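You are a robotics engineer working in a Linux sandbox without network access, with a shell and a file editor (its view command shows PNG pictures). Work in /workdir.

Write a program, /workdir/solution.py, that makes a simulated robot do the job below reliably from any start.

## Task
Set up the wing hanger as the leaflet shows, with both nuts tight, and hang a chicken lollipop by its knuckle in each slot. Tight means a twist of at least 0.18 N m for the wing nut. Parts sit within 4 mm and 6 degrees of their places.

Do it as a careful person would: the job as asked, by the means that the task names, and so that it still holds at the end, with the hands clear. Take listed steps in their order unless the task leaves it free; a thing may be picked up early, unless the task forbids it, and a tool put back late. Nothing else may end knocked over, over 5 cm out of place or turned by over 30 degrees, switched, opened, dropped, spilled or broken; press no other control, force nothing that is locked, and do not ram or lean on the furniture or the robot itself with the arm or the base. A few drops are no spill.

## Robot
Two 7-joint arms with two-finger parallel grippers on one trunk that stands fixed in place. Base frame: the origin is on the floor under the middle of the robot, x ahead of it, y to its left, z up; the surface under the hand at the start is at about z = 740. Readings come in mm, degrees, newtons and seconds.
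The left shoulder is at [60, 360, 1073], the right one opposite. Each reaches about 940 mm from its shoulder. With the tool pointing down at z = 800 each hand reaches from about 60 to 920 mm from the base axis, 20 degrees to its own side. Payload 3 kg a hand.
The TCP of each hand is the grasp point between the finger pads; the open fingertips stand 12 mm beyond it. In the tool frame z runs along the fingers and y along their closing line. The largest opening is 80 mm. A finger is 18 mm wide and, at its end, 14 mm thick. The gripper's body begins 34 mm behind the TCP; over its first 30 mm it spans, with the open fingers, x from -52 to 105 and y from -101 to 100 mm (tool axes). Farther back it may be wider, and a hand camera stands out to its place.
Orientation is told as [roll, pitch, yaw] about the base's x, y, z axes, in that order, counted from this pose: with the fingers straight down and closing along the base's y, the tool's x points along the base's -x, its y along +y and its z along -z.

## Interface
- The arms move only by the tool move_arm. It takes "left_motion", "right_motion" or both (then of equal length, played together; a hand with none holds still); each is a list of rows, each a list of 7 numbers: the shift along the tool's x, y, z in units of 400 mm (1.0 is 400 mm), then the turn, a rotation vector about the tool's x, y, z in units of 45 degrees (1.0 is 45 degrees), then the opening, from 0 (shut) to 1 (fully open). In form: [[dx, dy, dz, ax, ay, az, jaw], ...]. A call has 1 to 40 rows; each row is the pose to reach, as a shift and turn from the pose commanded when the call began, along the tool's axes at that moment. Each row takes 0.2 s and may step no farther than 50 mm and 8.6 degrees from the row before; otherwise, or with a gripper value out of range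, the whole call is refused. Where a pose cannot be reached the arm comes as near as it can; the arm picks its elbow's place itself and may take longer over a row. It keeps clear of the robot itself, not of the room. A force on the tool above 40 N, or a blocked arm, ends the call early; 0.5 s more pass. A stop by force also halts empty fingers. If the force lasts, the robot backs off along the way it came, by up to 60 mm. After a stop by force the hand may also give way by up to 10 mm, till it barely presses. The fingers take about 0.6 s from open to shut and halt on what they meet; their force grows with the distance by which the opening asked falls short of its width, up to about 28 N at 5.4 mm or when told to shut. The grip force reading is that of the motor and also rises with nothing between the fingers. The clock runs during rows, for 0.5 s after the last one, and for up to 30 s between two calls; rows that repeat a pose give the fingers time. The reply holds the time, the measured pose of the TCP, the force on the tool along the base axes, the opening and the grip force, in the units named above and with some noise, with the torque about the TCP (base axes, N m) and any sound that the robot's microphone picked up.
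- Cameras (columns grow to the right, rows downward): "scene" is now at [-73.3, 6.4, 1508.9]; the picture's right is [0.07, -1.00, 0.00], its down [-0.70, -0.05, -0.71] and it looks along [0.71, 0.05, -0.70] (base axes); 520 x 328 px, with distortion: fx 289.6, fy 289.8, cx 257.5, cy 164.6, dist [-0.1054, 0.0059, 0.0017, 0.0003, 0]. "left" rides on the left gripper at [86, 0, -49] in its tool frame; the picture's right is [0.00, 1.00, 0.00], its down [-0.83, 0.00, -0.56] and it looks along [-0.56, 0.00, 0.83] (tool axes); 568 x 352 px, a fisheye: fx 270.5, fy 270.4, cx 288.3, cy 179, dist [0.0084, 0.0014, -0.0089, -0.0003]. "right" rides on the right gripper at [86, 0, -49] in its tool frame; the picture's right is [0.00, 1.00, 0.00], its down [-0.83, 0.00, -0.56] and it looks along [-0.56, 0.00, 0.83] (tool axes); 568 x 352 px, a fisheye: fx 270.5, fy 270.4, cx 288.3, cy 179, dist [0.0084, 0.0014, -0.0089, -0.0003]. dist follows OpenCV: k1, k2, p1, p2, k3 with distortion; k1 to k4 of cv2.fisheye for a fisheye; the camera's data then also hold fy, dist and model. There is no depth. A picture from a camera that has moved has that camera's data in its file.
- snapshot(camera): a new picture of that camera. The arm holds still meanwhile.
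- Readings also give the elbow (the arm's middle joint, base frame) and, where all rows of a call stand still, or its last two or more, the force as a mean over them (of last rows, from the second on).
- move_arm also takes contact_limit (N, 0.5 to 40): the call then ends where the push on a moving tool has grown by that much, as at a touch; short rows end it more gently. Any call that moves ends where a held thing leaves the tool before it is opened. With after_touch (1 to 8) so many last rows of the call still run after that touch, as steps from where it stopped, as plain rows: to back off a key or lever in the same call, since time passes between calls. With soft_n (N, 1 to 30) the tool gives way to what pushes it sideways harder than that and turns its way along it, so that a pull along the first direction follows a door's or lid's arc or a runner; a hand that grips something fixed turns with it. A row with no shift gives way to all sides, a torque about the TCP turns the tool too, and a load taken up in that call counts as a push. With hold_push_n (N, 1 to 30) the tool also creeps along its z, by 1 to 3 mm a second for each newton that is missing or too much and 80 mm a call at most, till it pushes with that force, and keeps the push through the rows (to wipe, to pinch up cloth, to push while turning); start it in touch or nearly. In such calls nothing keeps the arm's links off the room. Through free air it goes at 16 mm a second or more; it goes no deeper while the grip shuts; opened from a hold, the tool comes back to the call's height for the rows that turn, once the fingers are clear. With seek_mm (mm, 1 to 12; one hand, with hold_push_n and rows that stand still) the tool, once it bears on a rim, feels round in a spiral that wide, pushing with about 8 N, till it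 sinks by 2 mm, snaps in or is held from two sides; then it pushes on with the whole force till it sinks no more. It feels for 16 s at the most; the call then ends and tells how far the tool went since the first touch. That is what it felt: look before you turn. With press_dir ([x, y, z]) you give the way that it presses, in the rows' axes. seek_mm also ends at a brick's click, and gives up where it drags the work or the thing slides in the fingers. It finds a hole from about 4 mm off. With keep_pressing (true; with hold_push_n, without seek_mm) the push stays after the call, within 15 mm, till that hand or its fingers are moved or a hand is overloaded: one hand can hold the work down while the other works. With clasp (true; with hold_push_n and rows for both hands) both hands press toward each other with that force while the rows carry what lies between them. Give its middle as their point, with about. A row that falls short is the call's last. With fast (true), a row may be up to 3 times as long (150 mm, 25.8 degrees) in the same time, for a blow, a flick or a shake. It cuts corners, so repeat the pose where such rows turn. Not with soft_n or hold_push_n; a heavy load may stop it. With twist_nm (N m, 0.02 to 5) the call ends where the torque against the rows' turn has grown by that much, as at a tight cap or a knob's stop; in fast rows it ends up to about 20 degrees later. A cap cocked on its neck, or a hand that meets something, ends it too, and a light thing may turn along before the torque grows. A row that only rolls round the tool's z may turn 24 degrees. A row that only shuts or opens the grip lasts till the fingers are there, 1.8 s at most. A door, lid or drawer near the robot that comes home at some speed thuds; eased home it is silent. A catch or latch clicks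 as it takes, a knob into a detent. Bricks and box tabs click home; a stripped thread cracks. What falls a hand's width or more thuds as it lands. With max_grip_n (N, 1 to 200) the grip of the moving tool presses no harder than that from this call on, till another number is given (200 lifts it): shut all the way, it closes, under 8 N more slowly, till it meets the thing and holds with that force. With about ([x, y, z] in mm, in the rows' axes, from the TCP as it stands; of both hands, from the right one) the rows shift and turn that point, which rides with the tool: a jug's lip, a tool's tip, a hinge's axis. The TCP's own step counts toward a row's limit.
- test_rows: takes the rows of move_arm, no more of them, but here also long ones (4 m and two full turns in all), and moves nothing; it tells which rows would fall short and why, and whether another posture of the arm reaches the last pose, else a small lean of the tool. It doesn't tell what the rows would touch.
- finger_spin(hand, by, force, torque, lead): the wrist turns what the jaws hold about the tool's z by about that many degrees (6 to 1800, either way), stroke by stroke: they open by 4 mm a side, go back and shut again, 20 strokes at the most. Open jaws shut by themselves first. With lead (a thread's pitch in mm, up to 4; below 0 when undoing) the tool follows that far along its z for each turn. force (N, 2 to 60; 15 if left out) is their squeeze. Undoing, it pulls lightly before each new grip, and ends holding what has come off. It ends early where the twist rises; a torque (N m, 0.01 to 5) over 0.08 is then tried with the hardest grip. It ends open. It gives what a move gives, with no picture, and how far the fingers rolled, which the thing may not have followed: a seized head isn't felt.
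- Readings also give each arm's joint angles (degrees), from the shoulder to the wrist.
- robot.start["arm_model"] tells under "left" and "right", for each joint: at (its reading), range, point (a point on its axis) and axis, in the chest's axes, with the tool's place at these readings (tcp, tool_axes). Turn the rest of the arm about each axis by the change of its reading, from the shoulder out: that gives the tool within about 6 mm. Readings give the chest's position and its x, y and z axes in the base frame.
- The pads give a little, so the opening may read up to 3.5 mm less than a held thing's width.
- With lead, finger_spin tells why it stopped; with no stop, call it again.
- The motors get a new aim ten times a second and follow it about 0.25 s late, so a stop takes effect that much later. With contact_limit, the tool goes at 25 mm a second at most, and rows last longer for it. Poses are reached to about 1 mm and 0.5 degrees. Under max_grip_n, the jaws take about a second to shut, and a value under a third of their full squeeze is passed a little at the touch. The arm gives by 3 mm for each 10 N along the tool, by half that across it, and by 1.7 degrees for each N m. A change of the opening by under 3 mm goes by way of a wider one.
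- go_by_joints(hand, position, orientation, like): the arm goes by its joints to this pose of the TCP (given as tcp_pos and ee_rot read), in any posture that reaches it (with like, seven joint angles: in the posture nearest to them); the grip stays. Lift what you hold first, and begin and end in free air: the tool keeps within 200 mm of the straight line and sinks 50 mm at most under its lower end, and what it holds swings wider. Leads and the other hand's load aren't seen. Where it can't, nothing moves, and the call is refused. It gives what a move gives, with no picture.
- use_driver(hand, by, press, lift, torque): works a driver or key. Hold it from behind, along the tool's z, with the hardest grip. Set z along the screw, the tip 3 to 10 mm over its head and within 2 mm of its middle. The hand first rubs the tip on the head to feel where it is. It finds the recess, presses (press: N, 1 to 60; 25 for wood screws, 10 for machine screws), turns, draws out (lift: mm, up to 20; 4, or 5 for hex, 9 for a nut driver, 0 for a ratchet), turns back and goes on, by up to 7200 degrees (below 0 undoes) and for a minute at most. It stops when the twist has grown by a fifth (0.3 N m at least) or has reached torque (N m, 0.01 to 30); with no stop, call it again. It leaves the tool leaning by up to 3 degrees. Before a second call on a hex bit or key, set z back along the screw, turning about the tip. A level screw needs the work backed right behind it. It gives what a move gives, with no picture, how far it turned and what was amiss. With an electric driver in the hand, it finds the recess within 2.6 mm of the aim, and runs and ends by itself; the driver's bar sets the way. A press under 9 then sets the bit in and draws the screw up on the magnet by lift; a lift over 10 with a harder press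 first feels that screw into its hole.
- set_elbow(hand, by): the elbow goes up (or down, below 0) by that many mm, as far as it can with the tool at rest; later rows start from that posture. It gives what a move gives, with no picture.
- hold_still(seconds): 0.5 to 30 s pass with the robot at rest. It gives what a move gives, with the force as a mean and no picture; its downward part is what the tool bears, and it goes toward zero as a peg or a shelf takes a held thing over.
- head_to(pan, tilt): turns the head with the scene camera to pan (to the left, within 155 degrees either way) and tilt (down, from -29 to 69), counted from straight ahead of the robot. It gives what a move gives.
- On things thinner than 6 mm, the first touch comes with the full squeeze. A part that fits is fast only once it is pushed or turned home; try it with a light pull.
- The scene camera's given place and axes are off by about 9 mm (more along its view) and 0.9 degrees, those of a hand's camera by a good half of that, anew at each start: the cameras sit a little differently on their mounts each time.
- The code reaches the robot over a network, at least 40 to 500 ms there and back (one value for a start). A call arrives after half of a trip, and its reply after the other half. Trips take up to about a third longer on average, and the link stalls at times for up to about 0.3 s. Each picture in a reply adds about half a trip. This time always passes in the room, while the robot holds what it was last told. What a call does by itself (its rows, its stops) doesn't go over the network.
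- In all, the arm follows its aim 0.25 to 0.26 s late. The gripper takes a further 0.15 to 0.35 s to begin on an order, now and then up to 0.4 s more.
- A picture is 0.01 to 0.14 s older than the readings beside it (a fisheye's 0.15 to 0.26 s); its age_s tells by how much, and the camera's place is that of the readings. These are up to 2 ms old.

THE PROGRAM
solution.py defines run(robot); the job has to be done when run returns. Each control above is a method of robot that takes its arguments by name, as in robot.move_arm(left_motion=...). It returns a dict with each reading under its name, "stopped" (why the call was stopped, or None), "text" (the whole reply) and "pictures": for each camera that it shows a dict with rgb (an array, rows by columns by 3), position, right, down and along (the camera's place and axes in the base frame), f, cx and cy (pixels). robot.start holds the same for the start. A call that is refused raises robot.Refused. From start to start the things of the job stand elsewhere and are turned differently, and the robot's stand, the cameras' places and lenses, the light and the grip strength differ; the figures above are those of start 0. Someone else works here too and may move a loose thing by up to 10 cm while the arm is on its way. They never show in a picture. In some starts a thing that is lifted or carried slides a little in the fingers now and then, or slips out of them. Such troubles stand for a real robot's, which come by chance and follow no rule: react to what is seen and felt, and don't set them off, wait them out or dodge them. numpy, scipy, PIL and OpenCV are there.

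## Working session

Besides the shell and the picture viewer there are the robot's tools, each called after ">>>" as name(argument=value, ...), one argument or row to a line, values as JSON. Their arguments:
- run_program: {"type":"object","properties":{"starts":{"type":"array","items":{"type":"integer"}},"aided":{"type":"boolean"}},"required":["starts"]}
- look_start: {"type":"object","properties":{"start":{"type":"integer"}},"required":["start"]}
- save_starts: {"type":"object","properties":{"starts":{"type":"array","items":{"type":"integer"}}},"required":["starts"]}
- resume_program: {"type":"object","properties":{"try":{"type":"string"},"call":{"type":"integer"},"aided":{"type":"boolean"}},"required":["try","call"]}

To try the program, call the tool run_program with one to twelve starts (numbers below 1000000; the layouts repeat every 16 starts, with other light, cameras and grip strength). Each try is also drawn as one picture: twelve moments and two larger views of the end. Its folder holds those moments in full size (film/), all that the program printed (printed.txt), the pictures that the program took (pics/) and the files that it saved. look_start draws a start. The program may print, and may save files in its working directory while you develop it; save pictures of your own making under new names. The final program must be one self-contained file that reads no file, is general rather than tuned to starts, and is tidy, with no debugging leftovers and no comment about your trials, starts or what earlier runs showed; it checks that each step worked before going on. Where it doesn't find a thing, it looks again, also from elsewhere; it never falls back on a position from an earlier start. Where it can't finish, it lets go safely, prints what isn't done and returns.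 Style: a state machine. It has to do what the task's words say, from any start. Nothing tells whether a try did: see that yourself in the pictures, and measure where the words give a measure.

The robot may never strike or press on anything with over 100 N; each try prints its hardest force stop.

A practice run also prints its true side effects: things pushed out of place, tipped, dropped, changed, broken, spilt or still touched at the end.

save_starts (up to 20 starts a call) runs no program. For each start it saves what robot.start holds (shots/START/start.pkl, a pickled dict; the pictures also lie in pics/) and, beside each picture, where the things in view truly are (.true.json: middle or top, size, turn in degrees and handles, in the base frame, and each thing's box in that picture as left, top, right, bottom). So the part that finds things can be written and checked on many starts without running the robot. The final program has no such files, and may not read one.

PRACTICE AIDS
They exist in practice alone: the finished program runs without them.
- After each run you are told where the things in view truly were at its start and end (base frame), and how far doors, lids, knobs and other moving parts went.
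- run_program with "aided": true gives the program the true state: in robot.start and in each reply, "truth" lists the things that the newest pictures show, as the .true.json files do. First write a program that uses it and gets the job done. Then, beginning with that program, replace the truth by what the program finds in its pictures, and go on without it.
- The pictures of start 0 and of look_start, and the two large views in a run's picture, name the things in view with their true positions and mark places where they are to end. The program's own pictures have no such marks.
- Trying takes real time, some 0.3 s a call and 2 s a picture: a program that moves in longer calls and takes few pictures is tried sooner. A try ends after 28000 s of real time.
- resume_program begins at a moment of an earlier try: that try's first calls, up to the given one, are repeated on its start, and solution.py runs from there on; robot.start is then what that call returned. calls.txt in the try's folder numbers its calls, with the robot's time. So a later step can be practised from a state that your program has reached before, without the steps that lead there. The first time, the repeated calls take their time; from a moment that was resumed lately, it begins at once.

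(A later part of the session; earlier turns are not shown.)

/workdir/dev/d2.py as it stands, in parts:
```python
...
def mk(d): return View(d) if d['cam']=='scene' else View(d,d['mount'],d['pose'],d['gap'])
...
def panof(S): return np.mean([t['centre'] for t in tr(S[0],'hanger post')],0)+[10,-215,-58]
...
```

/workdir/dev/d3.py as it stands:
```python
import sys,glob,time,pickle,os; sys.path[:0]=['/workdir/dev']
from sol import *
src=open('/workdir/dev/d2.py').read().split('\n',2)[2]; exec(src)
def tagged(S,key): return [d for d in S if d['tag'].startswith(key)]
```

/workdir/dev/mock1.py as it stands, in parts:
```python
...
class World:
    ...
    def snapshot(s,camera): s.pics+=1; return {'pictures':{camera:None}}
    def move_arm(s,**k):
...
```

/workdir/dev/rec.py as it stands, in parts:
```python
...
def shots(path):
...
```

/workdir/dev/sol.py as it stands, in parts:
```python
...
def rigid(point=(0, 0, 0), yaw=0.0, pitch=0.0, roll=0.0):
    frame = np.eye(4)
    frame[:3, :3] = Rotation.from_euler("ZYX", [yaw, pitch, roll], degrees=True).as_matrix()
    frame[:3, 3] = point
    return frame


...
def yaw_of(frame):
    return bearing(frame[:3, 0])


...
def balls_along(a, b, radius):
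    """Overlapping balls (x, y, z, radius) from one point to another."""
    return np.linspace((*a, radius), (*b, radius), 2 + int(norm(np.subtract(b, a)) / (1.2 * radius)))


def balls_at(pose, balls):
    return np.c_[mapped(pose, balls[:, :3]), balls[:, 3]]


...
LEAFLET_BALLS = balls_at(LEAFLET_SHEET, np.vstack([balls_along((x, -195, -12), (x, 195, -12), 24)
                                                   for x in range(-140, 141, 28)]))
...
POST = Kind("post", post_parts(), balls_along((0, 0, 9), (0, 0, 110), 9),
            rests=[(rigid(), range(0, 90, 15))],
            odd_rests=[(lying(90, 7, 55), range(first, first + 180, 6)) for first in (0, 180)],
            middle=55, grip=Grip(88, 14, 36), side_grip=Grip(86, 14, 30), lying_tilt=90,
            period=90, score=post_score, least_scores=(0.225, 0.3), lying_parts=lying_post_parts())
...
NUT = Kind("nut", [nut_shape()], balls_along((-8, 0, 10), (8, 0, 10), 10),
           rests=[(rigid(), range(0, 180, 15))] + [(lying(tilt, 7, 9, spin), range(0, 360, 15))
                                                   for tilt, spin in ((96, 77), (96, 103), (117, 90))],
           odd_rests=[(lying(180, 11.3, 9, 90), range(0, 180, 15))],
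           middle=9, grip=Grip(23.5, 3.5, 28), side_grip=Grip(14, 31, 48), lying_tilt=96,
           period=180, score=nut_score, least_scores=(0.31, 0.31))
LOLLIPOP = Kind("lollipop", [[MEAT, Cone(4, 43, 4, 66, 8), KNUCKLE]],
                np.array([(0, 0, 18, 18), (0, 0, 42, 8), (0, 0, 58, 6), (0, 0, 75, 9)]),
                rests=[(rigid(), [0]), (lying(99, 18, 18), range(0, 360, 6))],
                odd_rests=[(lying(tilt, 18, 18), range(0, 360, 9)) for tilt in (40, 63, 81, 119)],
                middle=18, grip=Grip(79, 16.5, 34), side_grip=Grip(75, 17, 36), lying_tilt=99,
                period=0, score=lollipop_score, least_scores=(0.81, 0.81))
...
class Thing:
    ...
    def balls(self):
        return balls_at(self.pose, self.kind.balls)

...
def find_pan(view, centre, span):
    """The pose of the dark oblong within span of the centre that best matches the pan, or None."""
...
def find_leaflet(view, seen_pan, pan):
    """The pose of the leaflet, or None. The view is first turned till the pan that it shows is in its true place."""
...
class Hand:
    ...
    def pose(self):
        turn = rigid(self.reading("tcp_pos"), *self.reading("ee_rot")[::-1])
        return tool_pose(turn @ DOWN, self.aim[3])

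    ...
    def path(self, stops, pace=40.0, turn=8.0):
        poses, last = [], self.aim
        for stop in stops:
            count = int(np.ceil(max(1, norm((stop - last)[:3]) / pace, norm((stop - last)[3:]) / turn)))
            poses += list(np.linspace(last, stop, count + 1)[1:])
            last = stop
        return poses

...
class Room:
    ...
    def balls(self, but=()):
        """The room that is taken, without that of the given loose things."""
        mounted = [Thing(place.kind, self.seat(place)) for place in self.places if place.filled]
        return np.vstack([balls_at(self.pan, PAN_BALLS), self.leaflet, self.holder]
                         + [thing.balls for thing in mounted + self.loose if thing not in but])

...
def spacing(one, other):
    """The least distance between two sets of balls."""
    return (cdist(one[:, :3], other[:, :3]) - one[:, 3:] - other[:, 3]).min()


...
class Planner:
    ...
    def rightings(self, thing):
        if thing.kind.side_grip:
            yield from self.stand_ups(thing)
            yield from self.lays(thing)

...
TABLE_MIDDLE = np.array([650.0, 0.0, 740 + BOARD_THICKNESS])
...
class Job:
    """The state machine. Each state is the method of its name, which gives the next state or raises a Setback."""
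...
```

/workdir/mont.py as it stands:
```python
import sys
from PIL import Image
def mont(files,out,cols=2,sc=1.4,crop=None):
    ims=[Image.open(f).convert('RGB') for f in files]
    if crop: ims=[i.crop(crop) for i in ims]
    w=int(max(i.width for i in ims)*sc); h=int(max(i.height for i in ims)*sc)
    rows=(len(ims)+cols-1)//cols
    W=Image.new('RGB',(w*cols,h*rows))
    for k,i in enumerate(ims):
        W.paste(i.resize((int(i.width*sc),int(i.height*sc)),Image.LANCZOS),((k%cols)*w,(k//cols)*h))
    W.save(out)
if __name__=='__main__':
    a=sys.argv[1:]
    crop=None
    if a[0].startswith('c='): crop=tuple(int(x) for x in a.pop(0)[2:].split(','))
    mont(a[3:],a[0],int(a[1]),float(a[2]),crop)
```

```bash
cd /workdir && awk '$1>=305 && $1<=327' runs/034_start78/joints.txt | cut -c1-200; sed -n '320,362p' runs/038_start110/calls.txt | tr '\n' ';'; echo; grep -h -B3 -A3 "left stand\|right stand" runs/0[23]*_start{0,9,15,14,30,31,25,46,47,64,73,79}/log.txt 2>/dev/null | grep -A2 "stand" | cut -c1-200 | head -50
```

```text
306 GBJ556.8 l 426.5 264.3 862.5 -0.2 0.0 0.1 G 80.1 0.1 E 127.8 347.2 1392.2 J 26.1 -2.8 -11.7 160.2 -1.6 22.6 15.6
307 GBJ557.9 l 426.5 264.3 862.5 -0.2 0.0 0.1 G 80.1 0.1 E 127.8 347.2 1392.2 J 26.1 -2.8 -11.7 160.2 -1.6 22.6 15.6
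308 GBJ559.0 l 426.5 264.3 862.4 -0.2 0.0 0.1 G 80.1 0.1 E 127.8 347.2 1392.2 J 26.1 -2.8 -11.7 160.2 -1.6 22.6 15.6
309 GBJ560.1 l 426.5 264.3 862.5 -0.2 0.0 0.1 G 80.1 0.0 E 127.8 347.2 1392.2 J 26.1 -2.8 -11.7 160.2 -1.6 22.6 15.6
310 pick l 441.8 222.7 804.9 -2.3 -12.6 -0.1 G 48.1 0.0 E 203.4 301.1 1358.0 J 34.2 14.4 -21.7 157.1 -44.5 -4.2 56.0
312 pick l 439.1 223.1 804.7 -2.3 -12.6 -0.1 G 48.1 0.1 E 206.4 296.4 1360.9 J 35.4 14.4 -23.0 157.5 -44.8 -4.5 56.5
313 pick l 440.3 222.2 803.4 -2.3 -12.6 -0.1 G 48.1 0.1 E 205.8 299.0 1358.0 J 35.4 14.8 -22.8 157.2 -44.7 -4.6 56.6
314 pick l 439.5 221.2 755.2 -2.3 -12.6 -0.1 G 48.1 0.2 E 239.1 244.0 1318.1 J 43.8 27.8 -29.4 154.2 -41.6 -14.7 58.2
315 pick l 439.8 221.1 754.0 -2.3 -12.5 0.0 G 48.1 0.1 E 240.4 241.0 1319.2 J 43.8 28.0 -29.3 154.1 -41.5 -14.8 58.2
316 pick l 439.9 222.0 755.0 -2.3 -12.6 -0.1 G 48.1 0.0 E 239.6 243.9 1317.5 J 43.8 27.8 -29.4 154.2 -41.6 -14.8 58.1
317 pick l 439.9 222.0 754.9 -2.3 -12.6 0.0 G 30.2 45.1 E 239.6 243.9 1317.5 J 43.8 27.8 -29.4 154.2 -41.6 -14.8 58.1
318 pick l 439.9 221.2 813.6 -2.3 -12.5 0.0 G 30.2 44.6 E 193.7 307.1 1368.6 J 32.7 12.0 -19.7 158.1 -42.8 -2.4 54.4
319 GBJ573.2 l 439.6 221.4 812.2 -2.3 -12.5 0.0 G 30.2 45.3 E 200.7 319.7 1363.4 J 23.0 12.3 -12.2 156.1 -55.6 -0.8 64.7
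320 GBJ574.2 l 440.1 221.2 812.6 -2.3 -12.6 -0.1 G 30.2 44.7 E 201.5 325.0 1363.0 J 18.2 12.3 -8.0 155.3 -59.6 0.0 67.9
321 set_down l 468.7 223.5 812.4 34.7 15.8 -0.1 G 30.1 44.4 E 227.4 365.3 1352.7 J -15.0 17.4 28.9 143.2 6.5 32.2 42.5
322 GBJ577.2 l 468.0 224.5 811.4 34.6 15.7 0.0 G 30.2 44.3 E 224.4 339.6 1351.3 J 0.0 15.8 15.2 143.1 14.5 32.7 36.6
323 GBJ578.3 l 468.0 224.7 811.5 34.6 15.7 0.0 G 30.2 45.0 E 219.6 325.0 1355.9 J 9.1 15.4 6.7 142.8 18.8 33.4 33.5
324 set_down l 495.7 228.3 810.9 71.4 43.9 0.0 G 30.2 44.2 E 257.8 360.3 1331.3 J -2.6 22.6 7.3 134.4 54.5 51.4 30.0
325 set_down l 508.8 229.8 791.8 89.6 58.0 -0.3 G 30.2 44.6 E 280.3 387.4 1311.7 J -9.7 28.6 9.5 134.2 76.1 55.8 21.3
326 set_down l 511.0 231.7 770.3 89.7 57.9 -0.2 G 30.2 44.5 E 298.0 384.8 1294.1 J -9.7 32.4 9.3 132.2 76.5 55.1 19.4
327 set_down l 510.8 230.9 771.1 89.7 58.0 -0.3 G 30.2 44.7 E 294.9 388.5 1296.3 J -9.7 32.3 9.4 132.2 76.6 55.1 19.5
320 605.0 s snapshot;321 631.7 s move_arm;322 633.1 s move_arm;323 635.6 s move_arm;324 636.7 s go_by_joints;325 638.9 s move_arm;326 638.9 s snapshot;327 640.8 s go_by_joints;328 642.1 s move_arm;329 642.2 s snapshot;330 653.2 s move_arm;331 654.1 s go_by_joints;332 655.6 s move_arm;333 656.6 s go_by_joints;334 657.5 s go_by_joints;335 659.1 s move_arm;336 660.1 s go_by_joints;337 661.1 s go_by_joints;338 662.6 s move_arm;339 663.6 s go_by_joints;340 665.6 s move_arm;341 665.7 s snapshot;342 666.8 s move_arm;343 667.7 s move_arm;344 669.1 s move_arm;345 669.9 s go_by_joints;346 671.8 s move_arm;347 673.4 s move_arm;348 674.9 s move_arm;349 676.5 s move_arm;350 678.4 s move_arm;351 679.4 s go_by_joints;352 681.6 s move_arm;353 683.6 s move_arm;354 683.6 s snapshot;355 685.1 s move_arm;356 685.1 s snapshot;357 706.6 s move_arm;358 706.7 s snapshot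;359 708.1 s move_arm;360 708.2 s snapshot;361 713.6 s move_arm;362 714.5 s move_arm;
156s [87] PICK  left stand [469.4 418.3 747.1 -87.4 -13.5 0.0] > [494.5 270.5 770.2 90.0 58.0 0.0] cost 32
   [107] 186s l [469.2, 418.8, 754.0] [0.1, -13.5, -87.4] F [0.1, -0.3, -0.1] T [0.0, 0.06, -0.02] gap 48.0 Ey 366.3 >> ['stopped in row 4 (left hand): TOUCH; cmd now lies on the row']
190s [110] SET_DOWN  
--
564s [312] PICK  left stand [544.9 509.0 746.9 -94.0 -13.7 0.0] > [509.7 328.9 770.3 90.0 58.0 0.0] cost 29
   [320] 581s l [545.0, 507.4, 754.2] [0.0, -13.4, -93.9] F [0.0, 0.6, 0.8] T [0.01, -0.02, -0.01] gap 48.1 Ey 454.5 >> ['stopped in row 4 (left hand): TOUCH; cmd now lies on the row']
584s [323] SET_DOWN  
--
1116s [679] PICK  right stand [525.0 19.3 756.3 102.8 -23.8 0.0] > [510.3 48.9 825.3 -90.0 77.0 0.0] cost 15
   [692] 1137s r [524.0, 20.4, 764.9] [0.1, -23.7, 103.0] F [-0.5, -0.4, -0.4] T [-0.02, 0.01, -0.01] gap 35.2 Ey -241.9 >> ['stopped in row 3 (right hand): TOUCH; cmd now lies on the ro']
1141s [695] SET_DOWN  
--
1175s [720] PICK  left stand [471.9 7.7 761.6 25.1 -19.5 0.0] > [510.3 48.9 825.3 90.0 77.0 0.0] cost 5
   [729] 1192s l [471.9, 8.0, 764.7] [0.1, -19.3, 24.7] F [-0.5, 0.3, 0.6] T [0.0, 0.02, 0.0] gap 36.5 Ey 188.8 >> ['stopped in row 5 (left hand): TOUCH; cmd now lies on the row']
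1196s [732] SET_DOWN  
```

```bash
cd /workdir && grep snapshot runs/038_start110/calls.txt | awk '{print $1}' | tr '\n' ' ' > /tmp/a; ls runs/038_start110/pics | grep png | grep -v ^000 | cut -c1-3 | tr '\n' ' ' > /tmp/b; python3 -c "
a=open('/tmp/a').read().split(); b=open('/tmp/b').read().split(); print(len(a),len(b)); print([(int(x),int(y)) for x,y in zip(a,b)][40:75])"; cat dev/lab.py dev/stub_lab.py; cat dev/lab.json; cat dev/drop.py; cat dev/drop.json
```

```text
119 119
[(152, 177), (154, 179), (156, 181), (158, 183), (160, 185), (166, 192), (177, 204), (184, 211), (186, 213), (190, 218), (196, 224), (207, 236), (222, 252), (291, 326), (293, 328), (296, 331), (298, 333), (301, 336), (314, 350), (316, 352), (318, 355), (320, 357), (326, 364), (329, 367), (341, 379), (354, 393), (356, 395), (358, 398), (360, 400), (365, 405), (367, 407), (369, 409), (371, 412), (373, 414), (375, 416)]
"""Dev-only: topples one kind of thing again and again to exercise the righting."""
import main,json; from main import *
KIND={'post':POST,'nut':NUT,'lollipop':LOLLIPOP}
class Lab(Logged):
    def __init__(s,robot):
        super().__init__(robot); s.cfg=json.load(open('/workdir/dev/lab.json')); s.rng=np.random.default_rng(int(abs(np.sum(robot.start['left_tcp_pos'])*10))); s.count=0; s.kind=KIND[s.cfg['kind']]; s.tipped=None
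    def survey(s):
        keep=dict(FIRST_LOOKS)
        if s.kind is not LOLLIPOP: FIRST_LOOKS.pop(LOLLIPOP)
        s.room.tidy=lambda:None
        try: st=super().survey()
        finally: FIRST_LOOKS.update(keep)
        r=s.room; s.target=[p for p in r.places if p.kind is s.kind][0]; r.places=r.places[:s.cfg.get('first',0)]+[s.target]
        return st
    def choose(s):
        if s.count>s.cfg['n'] or s.setbacks>s.cfg.get('most',14) or s.robot.last['time']>s.cfg.get('time',900): return State.FINISH
        if not all(p.filled for p in s.room.places[:-1]): return super().choose()
        r=s.room; T=r.things(s.kind); ly=[t for t in T if not t.upright]
        if ly:
            s.place=s.target; P=[p for t in ly for p in s.planner.rightings(t)]
            s.plan=min(P,default=None,key=lambda p:p.cost-30*(p.thing is s.examined)-2*(p.hand is s.hand))
            if s.plan: return State.PICK if s.plan.thing is s.examined else State.EXAMINE
            print('   NO RIGHTING',[(f1(t.middle-r.origin[:3,3]),int(t.direction),int(tilt_of(t.pose))) for t in ly])
        return super().choose()
    def peek(s,tag):
        h=s.hand; v=h.look(); L=h.load or s.plan.load; t,e=s.true(L.kind,v.tool@L.pose)
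        print('   peek',tag,'gap %.1f'%h.gap,'' if t is None else 'true-in-tool %s tilt %d (exp %d)'%(f1(-e@v.tool[:3,:3]),t['tilt'],tilt_of(v.tool@L.pose)))
    def set_down(s):
        if s.cfg.get('peek'): s.peek('lifted')
        lg=s.let_go
        def let_go(h,o):
            if s.cfg.get('peek'): s.peek('down %s'%f1(h.pose))
            lg(h,o)
        s.let_go=let_go
        try: return super().set_down()
        finally: s.let_go=lg
    def pick(s):
        st=super().pick(); h=s.hand; r=s.room
        if st is State.INSTALL and s.place is s.target:
            s.count+=1; s.place.setbacks=0; s.planner.failed_poses=[]
            if s.count>s.cfg['n']:
                s.plan=s.planner.unloading(s.plan); return State.SET_DOWN
            lo,hi=s.cfg['area']
            for _ in range(3000):
                p=r.point(*s.rng.uniform(lo,hi)); a=s.rng.uniform(0,360); tl=s.cfg.get('tip',22)
                pose=at(p+(s.plan.grip.height+s.rng.uniform(*s.cfg.get('height',(15,50))))*Z,h.easy_yaw(p)+s.rng.uniform(-70,70),tl*np.cos(np.radians(a)),tl*np.sin(np.radians(a)))
                if h.reaches(pose) and h.reaches(level(pose,r.board+230)) and clearance(r.balls(),pose,50,h.load)>s.cfg.get('room',25): break
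            s.travel(h,pose); print('TOPPLE',s.count,f1(h.pose)); h.grip(h.gap+22); h.grip(0); s.setbacks-=1; s.failed_in=None; raise Setback('dropped')
        return st
    def after(s,n):
        super().after(n)
        if n=='recover' and s.room.origin is not None:
            k=s.kind; o=s.room.origin[:3,3]; s.planner.failed_poses=[p for p in s.planner.failed_poses if s.place.setbacks>1]
            print('   true',[(f1(np.array(t['centre'])-o),t['yaw'],t['tilt']) for t in s.robot.truth if t['name']==NM[k.name][0] and (t['tilt']>4 or k is not LOLLIPOP)])
            print('   seen',[(f1(mapped(t.pose,NM[k.name][1]*Z)-o),int(t.direction),int(tilt_of(t.pose)),round(float(t.score),2)) for t in s.room.things(k) if not t.upright or k is not LOLLIPOP])
import sys, traceback; sys.path.insert(0,'/workdir/dev')
import main as m, lab
def run(robot):
    out=sys.stdout; sys.stdout=open('log.txt','w',buffering=1)
    try: j=m.run(robot,lab.Lab); print('undone',[p.name for p in j.room.places if not p.filled][:2],'setbacks',j.setbacks,file=out)
    except Exception: traceback.print_exc(file=sys.stdout); print('CRASH',file=out)
    sys.stdout=out
{"kind":"lollipop","first":3,"n":5,"most":9,"time":1250,"peek":false,"area":[[-200,-380],[60,-180]],"tip":26,"height":[15,45],"room":6}
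"""Dev-only: drops things on purpose to exercise the recovery."""
import main,json; from main import *
class Drop(Logged):
    def __init__(s,robot):
        super().__init__(robot); s.cfg=json.load(open('/workdir/dev/drop.json')); s.rng=np.random.default_rng(int(abs(np.sum(robot.start['left_tcp_pos'])*10))); s.done={}; s.count=0
    def survey(s):
        keep=dict(FIRST_LOOKS)
        if s.cfg['until']<=5: FIRST_LOOKS.pop(LOLLIPOP)
        try: return super().survey()
        finally: FIRST_LOOKS.update(keep)
    def choose(s):
        P=s.room.places
        if s.cfg.get('skip_nuts') and P[2].filled and not P[3].filled:
            s.room.leaflet=np.vstack([s.room.leaflet]+[t.balls for t in s.room.things(NUT)]); P[3].filled=P[4].filled=True
        if all(p.filled for p in P[:s.cfg['until']]) or s.setbacks>s.cfg.get('most',14): return State.FINISH
        return super().choose()
    def pick(s):
        st=super().pick(); k=s.plan.thing.kind.name; h=s.hand; i=s.room.places.index(s.place)
        if i in s.cfg['drop'] and s.done.get(i,0)<1:
            s.done[i]=1
            if s.rng.random()<s.cfg.get('mid',0.25):
                z=s.room.board+112+s.plan.grip.height; h.move(level(h.aim,z)); f=s.rng.uniform(.2,.7); h.glide(level(h.aim*(1-f)+f*s.plan.put,z))
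            else: h.move(up(s.plan.pick,s.rng.uniform(35,110)))
            print('FORCED DROP',k,f1(h.pose),'lift %.0f'%(h.pose[2]-s.plan.pick[2])); h.grip(h.gap+10); h.grip(0); s.show=k; raise Setback('dropped')
        return st
    def after(s,n):
        super().after(n)
        if n=='recover' and s.room.origin is not None:
            k=s.place.kind; o=s.room.origin[:3,3]
            print('   true',[(f1(np.array(t['centre'])-o),t['yaw'],t['tilt']) for t in s.robot.truth if t['name']==NM[k.name][0] and (t['tilt']>4 or k is not LOLLIPOP)])
            print('   seen',[(f1(mapped(t.pose,NM[k.name][1]*Z)-o),int(tilt_of(t.pose)),round(float(t.score),2)) for t in s.room.things(k) if not t.upright or k is not LOLLIPOP])
{"until":3,"drop":[0,1,2],"most":9,"skip_nuts":false,"mid":0.25}
```

```bash
cd /workdir && sed -n '294,320p' runs/038_start110/calls.txt | tr '\n' ';'; cat > solution.py <<'EOF'
import sys; sys.path.insert(0,'/workdir/dev')
import numpy as np
from sol import *
from PIL import Image
def run(robot):
    s=robot.start
    print(s['text'])
    print(list(s.keys()))
    for c in ('left','scene'):
        r=robot.snapshot(camera=c); Image.fromarray(r['pictures'][c]['rgb']).save(c+'_now.png')
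        print([ (t['name'],t['centre'],t['yaw'],t['tilt']) for t in r.get('truth',[]) if 'nut' in t['name']])
EOF
```

```text
294 547.7 s move_arm;295 549.5 s move_arm;296 549.6 s snapshot;297 551.0 s move_arm;298 551.1 s snapshot;299 561.8 s go_by_joints;300 563.7 s move_arm;301 563.8 s snapshot;302 564.9 s move_arm;303 565.8 s move_arm;304 566.8 s move_arm;305 569.4 s move_arm;306 570.4 s move_arm;307 571.2 s move_arm;308 572.5 s move_arm;309 573.5 s move_arm;310 575.2 s move_arm;311 576.6 s move_arm;312 577.6 s move_arm;313 579.2 s move_arm;314 579.3 s snapshot;315 580.7 s move_arm;316 580.8 s snapshot;317 603.5 s move_arm;318 603.5 s snapshot;319 605.0 s move_arm;320 605.0 s snapshot;
```

```bash
cd /workdir && cat > solution.py <<'EOF'
import sys; sys.path.insert(0,'/workdir/dev')
import numpy as np
from PIL import Image
def show(r):
    print(r['time'],r['left_tcp_pos'],r['left_ee_rot'],'F',r['left_ft_force'],'T',r['left_ft_torque'],'gap',r['left_finger_gap'],'J',r['left_joint angles'],r.get('stopped'))
def run(robot):
    show(robot.start)
    def snap(n):
        r=robot.snapshot(camera='left'); Image.fromarray(r['pictures']['left']['rgb']).save(n+'.png')
        print([ (t['name'],t['centre'],t['yaw'],t['tilt']) for t in r.get('truth',[]) if 'nut' in t['name']])
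    snap('a')
    d=np.array([-np.sin(np.radians(12.6))*-1,0,np.cos(np.radians(12.6))])
    for i in range(7):
        r=robot.move_arm(left_motion=[[*(d*0.7/400),0,0,0,0.6]]*3); show(r)
    snap('b')
EOF
```

```text
(no output)
```

>>> resume_program(
  try="038_start110",
  call=305,
  aided=true,
)

```text
start 110: the program ran to its end; ended at 582 s after 9 calls; force stops 0; side effects: none; picture: runs/039_start110/film.png
truly, at the start (base frame, mm): hanger post middle [635.0, 225.0, 808.0], turned -90.0 degrees; hanger post middle [705.0, 225.0, 808.0], turned -90.0 degrees; slotted rail middle [530.0, 50.0, 761.0], turned -90.0 degrees; chicken lollipop middle [503.0, -295.0, 796.0], turned 85.0 degrees; chicken lollipop middle [561.0, -367.0, 792.0], turned -112.0 degrees; chicken lollipop middle [667.0, -394.0, 782.0], turned -155.0 degrees; chicken lollipop middle [749.0, -358.0, 792.0], turned -34.0 degrees; chicken lollipop middle [512.0, -170.0, 792.0], turned -100.0 degrees; chicken lollipop middle [600.0, -272.0, 796.0], turned -178.0 degrees; chicken lollipop middle [654.0, -230.0, 796.0], turned -90.0 degrees; chicken lollipop middle [866.0, -235.0, 754.0], turned 93.0 degrees; wing nut middle [443.0, 223.0, 747.0], turned 89.0 degrees; wing nut middle [461.0, 373.0, 760.0], turned 110.0 degrees; steel dish middle [620.0, -265.0, 756.0], turned -90.0 degrees; yellow prep board middle [620.0, 10.0, 755.0], turned -90.0 degrees; drip pan middle [680.0, 10.0, 766.0], turned -90.0 degrees
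truly, at the end (base frame, mm): hanger post middle [680.0, -115.0, 812.0], turned -93.0 degrees; hanger post middle [680.0, 135.0, 812.0], turned -90.0 degrees; slotted rail middle [680.0, 9.0, 865.0], turned -90.0 degrees; chicken lollipop middle [502.0, -295.0, 796.0], turned 85.0 degrees; chicken lollipop middle [561.0, -367.0, 792.0], turned -112.0 degrees; chicken lollipop middle [667.0, -394.0, 782.0], turned -155.0 degrees; chicken lollipop middle [749.0, -358.0, 792.0], turned -34.0 degrees; chicken lollipop middle [512.0, -170.0, 792.0], turned -100.0 degrees; chicken lollipop middle [600.0, -272.0, 796.0], turned -178.0 degrees; chicken lollipop middle [654.0, -230.0, 796.0], turned -90.0 degrees; chicken lollipop middle [866.0, -235.0, 754.0], turned 93.0 degrees; wing nut middle [443.0, 223.0, 747.0], turned 89.0 degrees; wing nut middle [680.0, -115.0, 868.0], turned 122.0 degrees; yellow prep board middle [620.0, 10.0, 755.0], turned -90.0 degrees; drip pan middle [680.0, 10.0, 766.0], turned -90.0 degrees; steel dish middle [620.0, -265.0, 756.0], turned -90.0 degrees
573.5 [438.2, 223.1, 754.2] [0.1, -11.4, -2.3] F [0.9, 0.0, 0.6] T [0.01, 0.01, -0.02] gap 48.4 J [38.3, 25.9, -22.2, 155.7, -29.6, -12.5, 46.4] None
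[('wing nut', [443.0, 223.0, 747.0], 89.0, 96), ('wing nut', [680.0, -115.0, 868.0], 122.0, 0)]
575.0 [437.8, 223.1, 753.7] [0.0, -11.4, -2.4] F [-0.2, 0.2, 1.5] T [-0.04, -0.02, -0.01] gap 48.4 J [38.2, 26.0, -22.1, 155.7, -29.7, -12.7, 46.3] None
576.2 [438.2, 223.0, 753.7] [0.0, -11.3, -1.9] F [0.2, -0.5, 3.0] T [-0.02, 0.04, -0.03] gap 47.8 J [38.0, 25.9, -21.8, 155.6, -29.5, -12.4, 46.6] None
577.4 [438.2, 223.0, 753.7] [0.0, -11.3, -1.9] F [-0.8, 1.4, 6.2] T [-0.01, 0.06, -0.02] gap 47.8 J [37.9, 25.9, -21.8, 155.6, -29.5, -12.4, 46.6] None
578.5 [438.2, 223.0, 753.7] [0.0, -11.3, -1.9] F [-1.1, 1.0, 6.6] T [0.01, 0.07, -0.03] gap 47.8 J [37.9, 25.9, -21.8, 155.6, -29.5, -12.4, 46.6] None
579.7 [438.2, 223.0, 753.7] [0.0, -11.3, -1.9] F [-1.3, 1.0, 7.8] T [0.03, 0.04, -0.03] gap 47.8 J [37.9, 26.0, -21.8, 155.6, -29.5, -12.4, 46.6] None
580.9 [438.2, 223.0, 753.7] [0.0, -11.3, -1.9] F [-2.2, 1.6, 11.4] T [0.01, 0.15, -0.06] gap 47.8 J [37.9, 26.0, -21.8, 155.6, -29.5, -12.4, 46.6] None
582.0 [438.2, 223.0, 753.7] [0.0, -11.3, -1.9] F [-0.9, 2.4, 11.4] T [0.05, 0.05, -0.04] gap 47.8 J [37.9, 26.0, -21.8, 155.6, -29.5, -12.4, 46.6] None
[('wing nut', [443.0, 223.0, 747.0], 89.0, 96), ('wing nut', [680.0, -115.0, 868.0], 122.0, 0)]
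```

```bash
cd /workdir && for d in runs/0[123]*; do f=$d/log.txt; [ -f $f ] || continue; grep -q "FORCED\|TOPPLE" $f && t=lab || t=full; n=$(grep -c "PICK" $f); s=$(grep -c "left the tool\|slipped out" $f); echo -n "${d:5}:$t:$n:$s  "; done; echo; for d in runs/03[3-6]*; do grep -H -B4 "^the .*\(left the tool\|slipped out\|the held\)" $d/log.txt | grep "PICK\|>>\|^runs.*:the" | cut -c6-190; done
```

```text
013_start0:full:0:0  013_start11:full:0:0  013_start14:full:0:0  013_start4:full:0:0  013_start7:full:0:0  013_start8:full:0:0  013_start9:full:0:0  014_start11:full:0:0  014_start4:full:0:0  015_start16:full:0:0  015_start18:full:0:0  015_start19:full:0:0  015_start21:full:0:0  015_start25:full:0:0  015_start26:full:0:0  015_start30:full:0:0  015_start31:full:0:0  016_start16:full:0:0  016_start18:full:0:0  016_start19:full:0:0  016_start21:full:0:0  016_start25:full:0:0  016_start26:full:0:0  016_start30:full:0:0  016_start31:full:0:0  017_start16:full:5:0  017_start18:full:5:0  017_start8:full:5:0  018_start16:full:19:0  018_start18:full:9:0  018_start31:full:14:2  018_start8:full:14:0  019_start33:lab:4:0  019_start34:full:7:0  019_start35:lab:2:0  019_start36:full:0:0  019_start37:full:1:0  019_start38:lab:2:0  019_start40:lab:2:0  019_start42:full:1:0  019_start44:full:3:2  019_start45:full:2:0  019_start46:full:1:0  019_start47:full:2:0  020_start15:full:0:0  021_start34:full:0:0  022_start34:full:2:0  023_start36:full:0:0  024_start50:full:14:4  024_start52:full:16:2  024_start61:full:15:0  024_start62:full:6:0  026_start44:full:7:0  026_start50:full:7:0  026_start52:full:7:0  026_start61:full:7:0  027_start49:lab:4:0  027_start51:lab:4:0  027_start54:lab:5:0  028_start53:full:4:0  028_start55:full:4:0  028_start56:full:4:0  028_start58:full:4:0  028_start60:full:4:0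  030_start1:lab:7:2  030_start3:lab:6:0  030_start8:lab:6:0  031_start15:lab:3:0  031_start9:lab:4:0  032_start11:lab:12:0  032_start8:lab:7:0  033_start17:lab:12:0  033_start23:lab:11:0  034_start66:full:18:0  034_start78:full:16:0  034_start79:full:17:2  035_start69:full:15:0  035_start74:full:19:4  035_start76:full:15:0  036_start65:full:15:1  036_start70:full:15:2  036_start71:full:14:0  
034_start79/log.txt-   [692] 1137s r [524.0, 20.4, 764.9] [0.1, -23.7, 103.0] F [-0.5, -0.4, -0.4] T [-0.02, 0.01, -0.01] gap 35.2 Ey -241.9 >> ['stopped in row 3 (right hand): TOUCH; c
034_start79/log.txt-   [700] 1148s r [519.3, 32.1, 907.5] [0.1, 15.9, 27.1] F [-0.3, -0.3, 0.3] T [-0.03, -0.05, 0.0] gap 5.7 Ey -204.1 >> ['heard: thud']
034_start79/log.txt-   [701] 1149s r [517.5, 33.6, 906.6] [0.1, 20.3, 18.4] F [0.9, -0.3, -0.4] T [-0.05, 0.03, 0.0] gap 0.0 Ey -204.8 >> ['stopped in row 3 (right hand): the held thing
034_start79/log.txt:the lollipop in near slot 4: the right arm stopped: stopped in row 3 (right hand): the held thing left the tool; the commanded pose is now the measured one
035_start74/log.txt-1025s [612] PICK  right  [411.5 -308.2 830.0 -0.0 0.0 0.0] > [551.2 35.9 869.5 -0.0 0.0 0.0] cost 11
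035_start74/log.txt:the lollipop in near slot 3: the lollipop slipped out
035_start74/log.txt-1276s [768] PICK  right  [409.3 87.1 829.8 -0.1 0.0 0.0] > [551.4 -10.1 869.5 0.0 0.0 0.0] cost 9
035_start74/log.txt-   [779] 1293s r [409.1, 86.6, 886.6] [-0.1, -0.1, -0.5] F [0.4, -0.2, 1.1] T [0.01, 0.0, 0.0] gap 0.2 Ey -215.5 >> ['stopped in row 5 (right hand): the held thing l
035_start74/log.txt:the lollipop in near slot 4: the right arm stopped: stopped in row 5 (right hand): the held thing left the tool; the commanded pose is now the measured one
036_start65/log.txt-280s [133] PICK  left  [605.0 225.4 837.8 0.2 0.0 0.0] > [580.7 135.0 841.8 -0.3 0.0 0.0] cost 4
036_start65/log.txt:the left post: the post slipped out
036_start70/log.txt-380s [201] PICK  left relay [470.2 222.5 774.5 -19.4 0.0 0.0] > [544.7 100.8 774.0 0.0 0.0 0.0] cost 11
036_start70/log.txt:the right wing nut: the nut slipped out
```

```bash
cd /workdir && cat > solution.py <<'EOF'
import sys; sys.path.insert(0,'/workdir/dev')
import numpy as np
from sol import *
from PIL import Image
def show(r):
    print(r['time'],r['left_tcp_pos'],r['left_ee_rot'],'F',r['left_ft_force'],'gap',r['left_finger_gap'],r.get('stopped'))
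def run(robot):
    show(robot.start)
    def snap(n):
        r=robot.snapshot(camera='left'); Image.fromarray(r['pictures']['left']['rgb']).save(n+'.png')
        print([ (t['name'],t['centre'],t['yaw'],t['tilt']) for t in r.get('truth',[]) if 'nut' in t['name']][:1])
    snap('a')
    d=np.array([np.sin(np.radians(11.4)),0,np.cos(np.radians(11.4))])
    r=robot.move_arm(left_motion=[[*(d*k*1.8/400),0,0,0,0.6] for k in range(1,6)],contact_limit=2.5); show(r)
    r=robot.move_arm(left_motion=[[*(-d*.7/400),0,0,0,0.6]]); show(r); snap('b')
    r=robot.move_arm(left_motion=[[0,0,0,0,0,0,0]]*2); show(r); snap('c')
    r=robot.move_arm(left_motion=[[*(-d*k*12/400),0,0,0,0] for k in range(1,4)]); show(r); snap('d')
EOF
```

```text
(no output)
```

>>> resume_program(
  try="038_start110",
  call=305,
  aided=true,
)

```text
start 110: the program ran to its end; ended at 579 s after 8 calls; force stops 0; side effects: rk nut0 is still touched; picture: runs/040_start110/film.png
truly, at the start (base frame, mm): hanger post middle [635.0, 225.0, 808.0], turned -90.0 degrees; hanger post middle [705.0, 225.0, 808.0], turned -90.0 degrees; slotted rail middle [530.0, 50.0, 761.0], turned -90.0 degrees; chicken lollipop middle [503.0, -295.0, 796.0], turned 85.0 degrees; chicken lollipop middle [561.0, -367.0, 792.0], turned -112.0 degrees; chicken lollipop middle [667.0, -394.0, 782.0], turned -155.0 degrees; chicken lollipop middle [749.0, -358.0, 792.0], turned -34.0 degrees; chicken lollipop middle [512.0, -170.0, 792.0], turned -100.0 degrees; chicken lollipop middle [600.0, -272.0, 796.0], turned -178.0 degrees; chicken lollipop middle [654.0, -230.0, 796.0], turned -90.0 degrees; chicken lollipop middle [866.0, -235.0, 754.0], turned 93.0 degrees; wing nut middle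 [443.0, 223.0, 747.0], turned 89.0 degrees; wing nut middle [461.0, 373.0, 760.0], turned 110.0 degrees; steel dish middle [620.0, -265.0, 756.0], turned -90.0 degrees; yellow prep board middle [620.0, 10.0, 755.0], turned -90.0 degrees; drip pan middle [680.0, 10.0, 766.0], turned -90.0 degrees
truly, at the end (base frame, mm): hanger post middle [680.0, -115.0, 812.0], turned -93.0 degrees; hanger post middle [680.0, 135.0, 812.0], turned -90.0 degrees; slotted rail middle [680.0, 9.0, 865.0], turned -90.0 degrees; chicken lollipop middle [502.0, -295.0, 796.0], turned 85.0 degrees; chicken lollipop middle [561.0, -367.0, 792.0], turned -112.0 degrees; chicken lollipop middle [667.0, -394.0, 782.0], turned -155.0 degrees; chicken lollipop middle [749.0, -358.0, 792.0], turned -34.0 degrees; chicken lollipop middle [512.0, -170.0, 792.0], turned -100.0 degrees; chicken lollipop middle [600.0, -272.0, 796.0], turned -178.0 degrees; chicken lollipop middle [654.0, -230.0, 796.0], turned -90.0 degrees; chicken lollipop middle [866.0, -235.0, 754.0], turned 93.0 degrees; wing nut middle [450.0, 224.0, 792.0], turned 3.0 degrees; wing nut middle [680.0, -115.0, 868.0], turned 122.0 degrees; yellow prep board middle [620.0, 10.0, 755.0], turned -90.0 degrees; drip pan middle [680.0, 10.0, 766.0], turned -90.0 degrees; steel dish middle [620.0, -265.0, 756.0], turned -90.0 degrees
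573.5 [438.2, 223.1, 754.2] [0.1, -11.4, -2.3] F [0.9, 0.0, 0.6] gap 48.4 None
[('wing nut', [443.0, 223.0, 747.0], 89.0, 96)]
574.8 [437.9, 223.0, 753.8] [0.1, -11.4, -2.4] F [0.0, 0.0, -0.1] gap 48.4 stopped in row 2 (left hand): the force on the tool changed by as much as was asked; the commanded pose now lies on the row's line, as far along as the tool got
575.6 [437.9, 223.1, 754.7] [0.1, -11.4, -2.4] F [0.4, 0.0, 0.0] gap 48.4 None
[('wing nut', [443.0, 223.0, 747.0], 89.0, 96)]
577.5 [438.6, 223.8, 754.6] [0.2, -11.2, -2.2] F [0.1, 0.0, 0.4] gap 2.9 stopped in row 2 (left hand): the held thing left the tool; the commanded pose is now the measured one
[('wing nut', [450.0, 224.0, 755.0], 4.0, 80)]
578.9 [438.3, 224.2, 791.0] [0.2, -11.2, -2.2] F [-0.3, 0.0, 0.6] gap 2.9 None
[('wing nut', [450.0, 224.0, 792.0], 3.0, 80)]
```

```bash
cd /workdir && R=runs/040_start110; python3 mont.py c=160,120,420,330 v/a.png 4 1.4 $R/a.png $R/b.png $R/c.png $R/d.png
```

```text
(no output)
```

View /workdir/v/a.png

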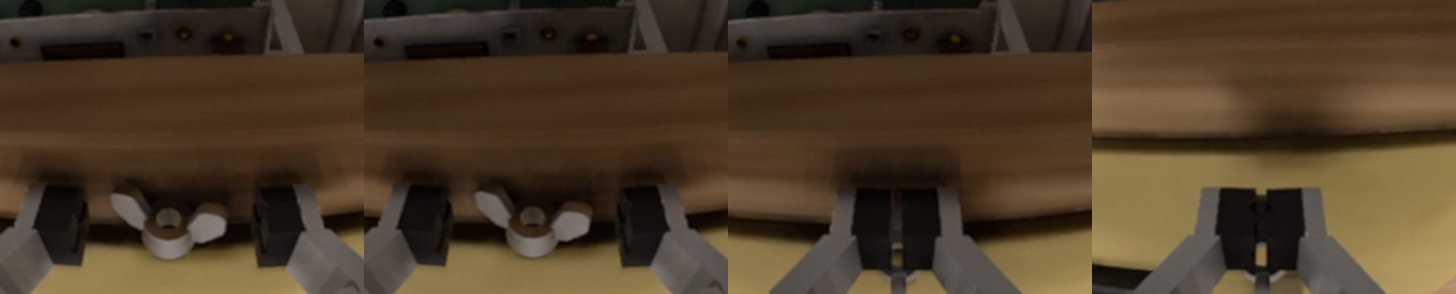

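```bash
cd /workdir && cat dev/cover.py; cat dev/mockall.sh; cat dev/ed.py
```

```text
"""How often is there a plan for a thing that has fallen near where it stood?"""
import sys; sys.path[:0]=['/workdir/dev']
import sol,mock1; from sol import *
kind={'nut':NUT,'lollipop':LOLLIPOP,'post':POST}[sys.argv[1]]; N=int(sys.argv[3]); rng=np.random.default_rng(1); tot=bad=0; fails=[]
for k in eval(sys.argv[2]):
    w=mock1.World(k); j=Job(w); r=j.room; r.origin=r.pan=w.pan; r.leaflet=balls_at(w.pan@rigid((150,0,-10),10),LEAFLET_BALLS)
    feet=[t.pose[:3,3] for t in w.things if t.kind is POST]; r.holder=balls_along(*feet,24)
    mine=[t for t in w.things if t.kind is kind]
    for i in range(N):
        n=rng.integers(len(mine)); order=list(rng.permutation(len(mine))); left=[mine[q] for q in order[n:]]; me=left.pop(0)
        first=[p.kind for p in r.places].index(kind)
        for q,p in enumerate(r.places): p.filled=q<first+n
        r.loose=left+[t for t in w.things if [POST,RAIL,NUT,LOLLIPOP].index(t.kind)>[POST,RAIL,NUT,LOLLIPOP].index(kind)]
        for _ in range(200):
            f=rng.uniform(0,1)*(rng.random()<.35); c=me.middle*(1-f)+f*r.seat(r.places[first+n])[:3,3]+rng.normal(0,25,3)
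            q=c-w.pan[:3,3]; z=754 if abs(q[0])<62 and abs(q[1])<147 else 750 if -220<q[0]<100 and abs(q[1])<380 else 740
            if q[0]<-265: continue
            rests=kind.odd_rests if kind is POST else kind.rests[1:]
            t=Thing(kind,rigid((c[0],c[1],z),rng.uniform(0,360))@rests[rng.integers(len(rests))][0],1)
            if spacing(r.balls(),t.balls)>0: break
        else: continue
        r.loose.append(t); tot+=1; ok=next(j.planner.rightings(t),None) is not None
        if not ok:
            r.loose=[t]+[o for o in r.loose if o.kind is not kind]; alone=next(j.planner.rightings(t),None) is not None
            if kind is LOLLIPOP and alone: continue
            bad+=1; print(k,'n',n,(t.middle-w.pan[:3,3]).round(),'abs',t.middle[:2].round(),'dir %d tilt %d'%(t.direction,tilt_of(t.pose)),'ok alone' if alone else '',flush=True)
print(bad,'of',tot)
cd /workdir; python3 dev/mock1.py "list(range(0,16,2))" > /tmp/a.txt & python3 dev/mock1.py "list(range(1,16,2))" > /tmp/b.txt; wait; cat /tmp/a.txt /tmp/b.txt
def sub(f,*pairs):
    s=open(f).read()
    for a,b in zip(pairs[::2],pairs[1::2]):
        assert s.count(a)==1,(f,a,s.count(a)); s=s.replace(a,b)
    open(f,'w').write(s)
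```

```bash
cd /workdir && cat > dev/cover2.py <<'EOF'
"""Map of where a lying thing near the hanger can be taken."""
import sys; sys.path[:0]=['/workdir/dev']
import sol,mock1; from sol import *
kind={'nut':NUT,'lollipop':LOLLIPOP}[sys.argv[1]]; k=int(sys.argv[2]); n=int(sys.argv[3])
w=mock1.World(k); j=Job(w); r=j.room; r.origin=r.pan=w.pan; r.leaflet=balls_at(w.pan@rigid((float(sys.argv[4]),0,-10),0),LEAFLET_BALLS)
feet=[t.pose[:3,3] for t in w.things if t.kind is POST]; r.holder=balls_along(*feet,24)
for q,p in enumerate(r.places): p.filled=q<n
print('pan',w.pan[:2,3])
for x in (135,115,95,45,20,-20,-35,-45,-85,-100,-115):
    row=[]
    for y in (175,110,60,0,-60,-110,-175):
        ok=tot=0
        for a in range(0,360,45):
            z=754 if abs(x)<62 and abs(y)<147 else 750 if x<100 else 740
            t=Thing(kind,rigid((w.pan[0,3]+x,w.pan[1,3]+y,z),a+10)@kind.rests[1][0],1); r.loose=[]
            if spacing(r.balls(),t.balls)<-6: continue
            r.loose=[t]; tot+=1; ok+=next(j.planner.rightings(t),None) is not None
        row.append('%d/%d'%(ok,tot))
    print('%4d'%x,*row,flush=True)
EOF
grep -h "leaflet" runs/03[4-6]*/log.txt | head -3; python3 - <<'EOF'
import sys; sys.path[:0]=['/workdir/dev']
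from d3 import *
for d in sorted(glob.glob('/workdir/runs/03[4-6]*')):
    S=shots(d)[:1]; v=mk(S[0]); sp=find_pan(v,TABLE_MIDDLE,330); p=rigid(panof(S)); p[2,3]=750
    L=find_leaflet(v,sp,p); print(d[-11:],p[:2,3],(L[:3,3]-p[:3,3]).round(),round(yaw_of(L)))
EOF
(time python3 dev/cover2.py lollipop 8 7 170) > /tmp/a.txt 2>&1 & python3 dev/cover2.py nut 8 3 170; wait; cat /tmp/a.txt
```

```text
  pan [679.7 -40.1 750.8] -0.02 ['[-0.6 -1.7 2.1 -0.3 -0.3 0.0]', '[2.4 0.9 2.2 -0.3 -0.1 0.3]'] leaflet 165
  pan [680.5 10.5 750.2] 0.02 ['[-1.7 -2.9 -7.6 -0.2 -0.0 0.5]', '[-0.8 3.8 0.1 0.1 0.0 0.3]'] leaflet 165
  pan [680.2 109.3 750.3] 0.13 ['[2.7 -4.3 -2.2 0.4 -0.3 -0.0]', '[2.1 0.3 6.5 -0.3 0.4 -0.1]'] leaflet 165
034_start66 [680. -40.] [158.  48. -10.] -9
034_start78 [680.  10.] [158.  84. -10.] 0
034_start79 [680. 110.] [146.  -6. -10.] 0
035_start69 [580.  60.] [122. -30. -10.] 0
035_start74 [580.  60.] [170. -18. -10.] 9
035_start76 [580.  10.] [140.  96. -10.] -3
036_start65 [580.  10.] [152. -84. -10.] -3
036_start70 [680. -40.] [176.  -6. -10.] -6
036_start71 [730.  10.] [164.  78. -10.] -9
pan [680.  60.]
 135 0/8 0/8 0/8 0/8 0/8 0/8 0/8
 115 0/8 0/8 0/8 0/8 0/8 0/8 0/8
  95 0/8 0/8 0/8 0/8 0/8 0/8 0/8
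  45 1/8 0/8 0/8 0/8 0/8 0/8 8/8
  20 1/8 0/4 0/8 0/8 0/8 0/4 7/8
 -20 2/8 0/4 0/8 0/8 0/8 0/4 6/8
 -35 3/8 0/8 0/8 0/8 0/8 0/8 6/8
 -45 5/8 0/8 0/8 0/8 0/8 0/8 8/8
 -85 6/8 2/8 2/8 2/8 2/8 3/8 8/8
-100 8/8 8/8 8/8 8/8 8/8 8/8 8/8
-115 8/8 8/8 8/8 8/8 8/8 8/8 8/8
pan [680.  60.]
 135 2/6 0/5 0/5 0/5 0/5 0/5 1/5
 115 0/6 0/6 0/6 0/6 0/6 0/6 3/7
  95 4/6 0/5 0/5 0/5 0/5 0/5 7/7
  45 2/4 0/3 0/5 0/5 0/5 0/2 5/5
  20 0/2 0/0 0/6 0/7 0/7 0/0 3/5
 -20 0/2 0/0 0/7 0/7 0/6 0/0 5/5
 -35 2/3 1/3 1/6 1/6 1/6 1/4 5/5
 -45 2/3 0/2 0/5 0/5 0/5 0/3 6/6
 -85 6/6 4/5 3/5 3/5 3/5 3/5 7/7
-100 6/6 5/5 5/5 3/5 3/5 5/5 7/7
-115 7/7 6/6 6/6 6/6 6/6 6/6 8/8

real	1m14.756s
user	1m13.911s
sys	0m0.096s
```

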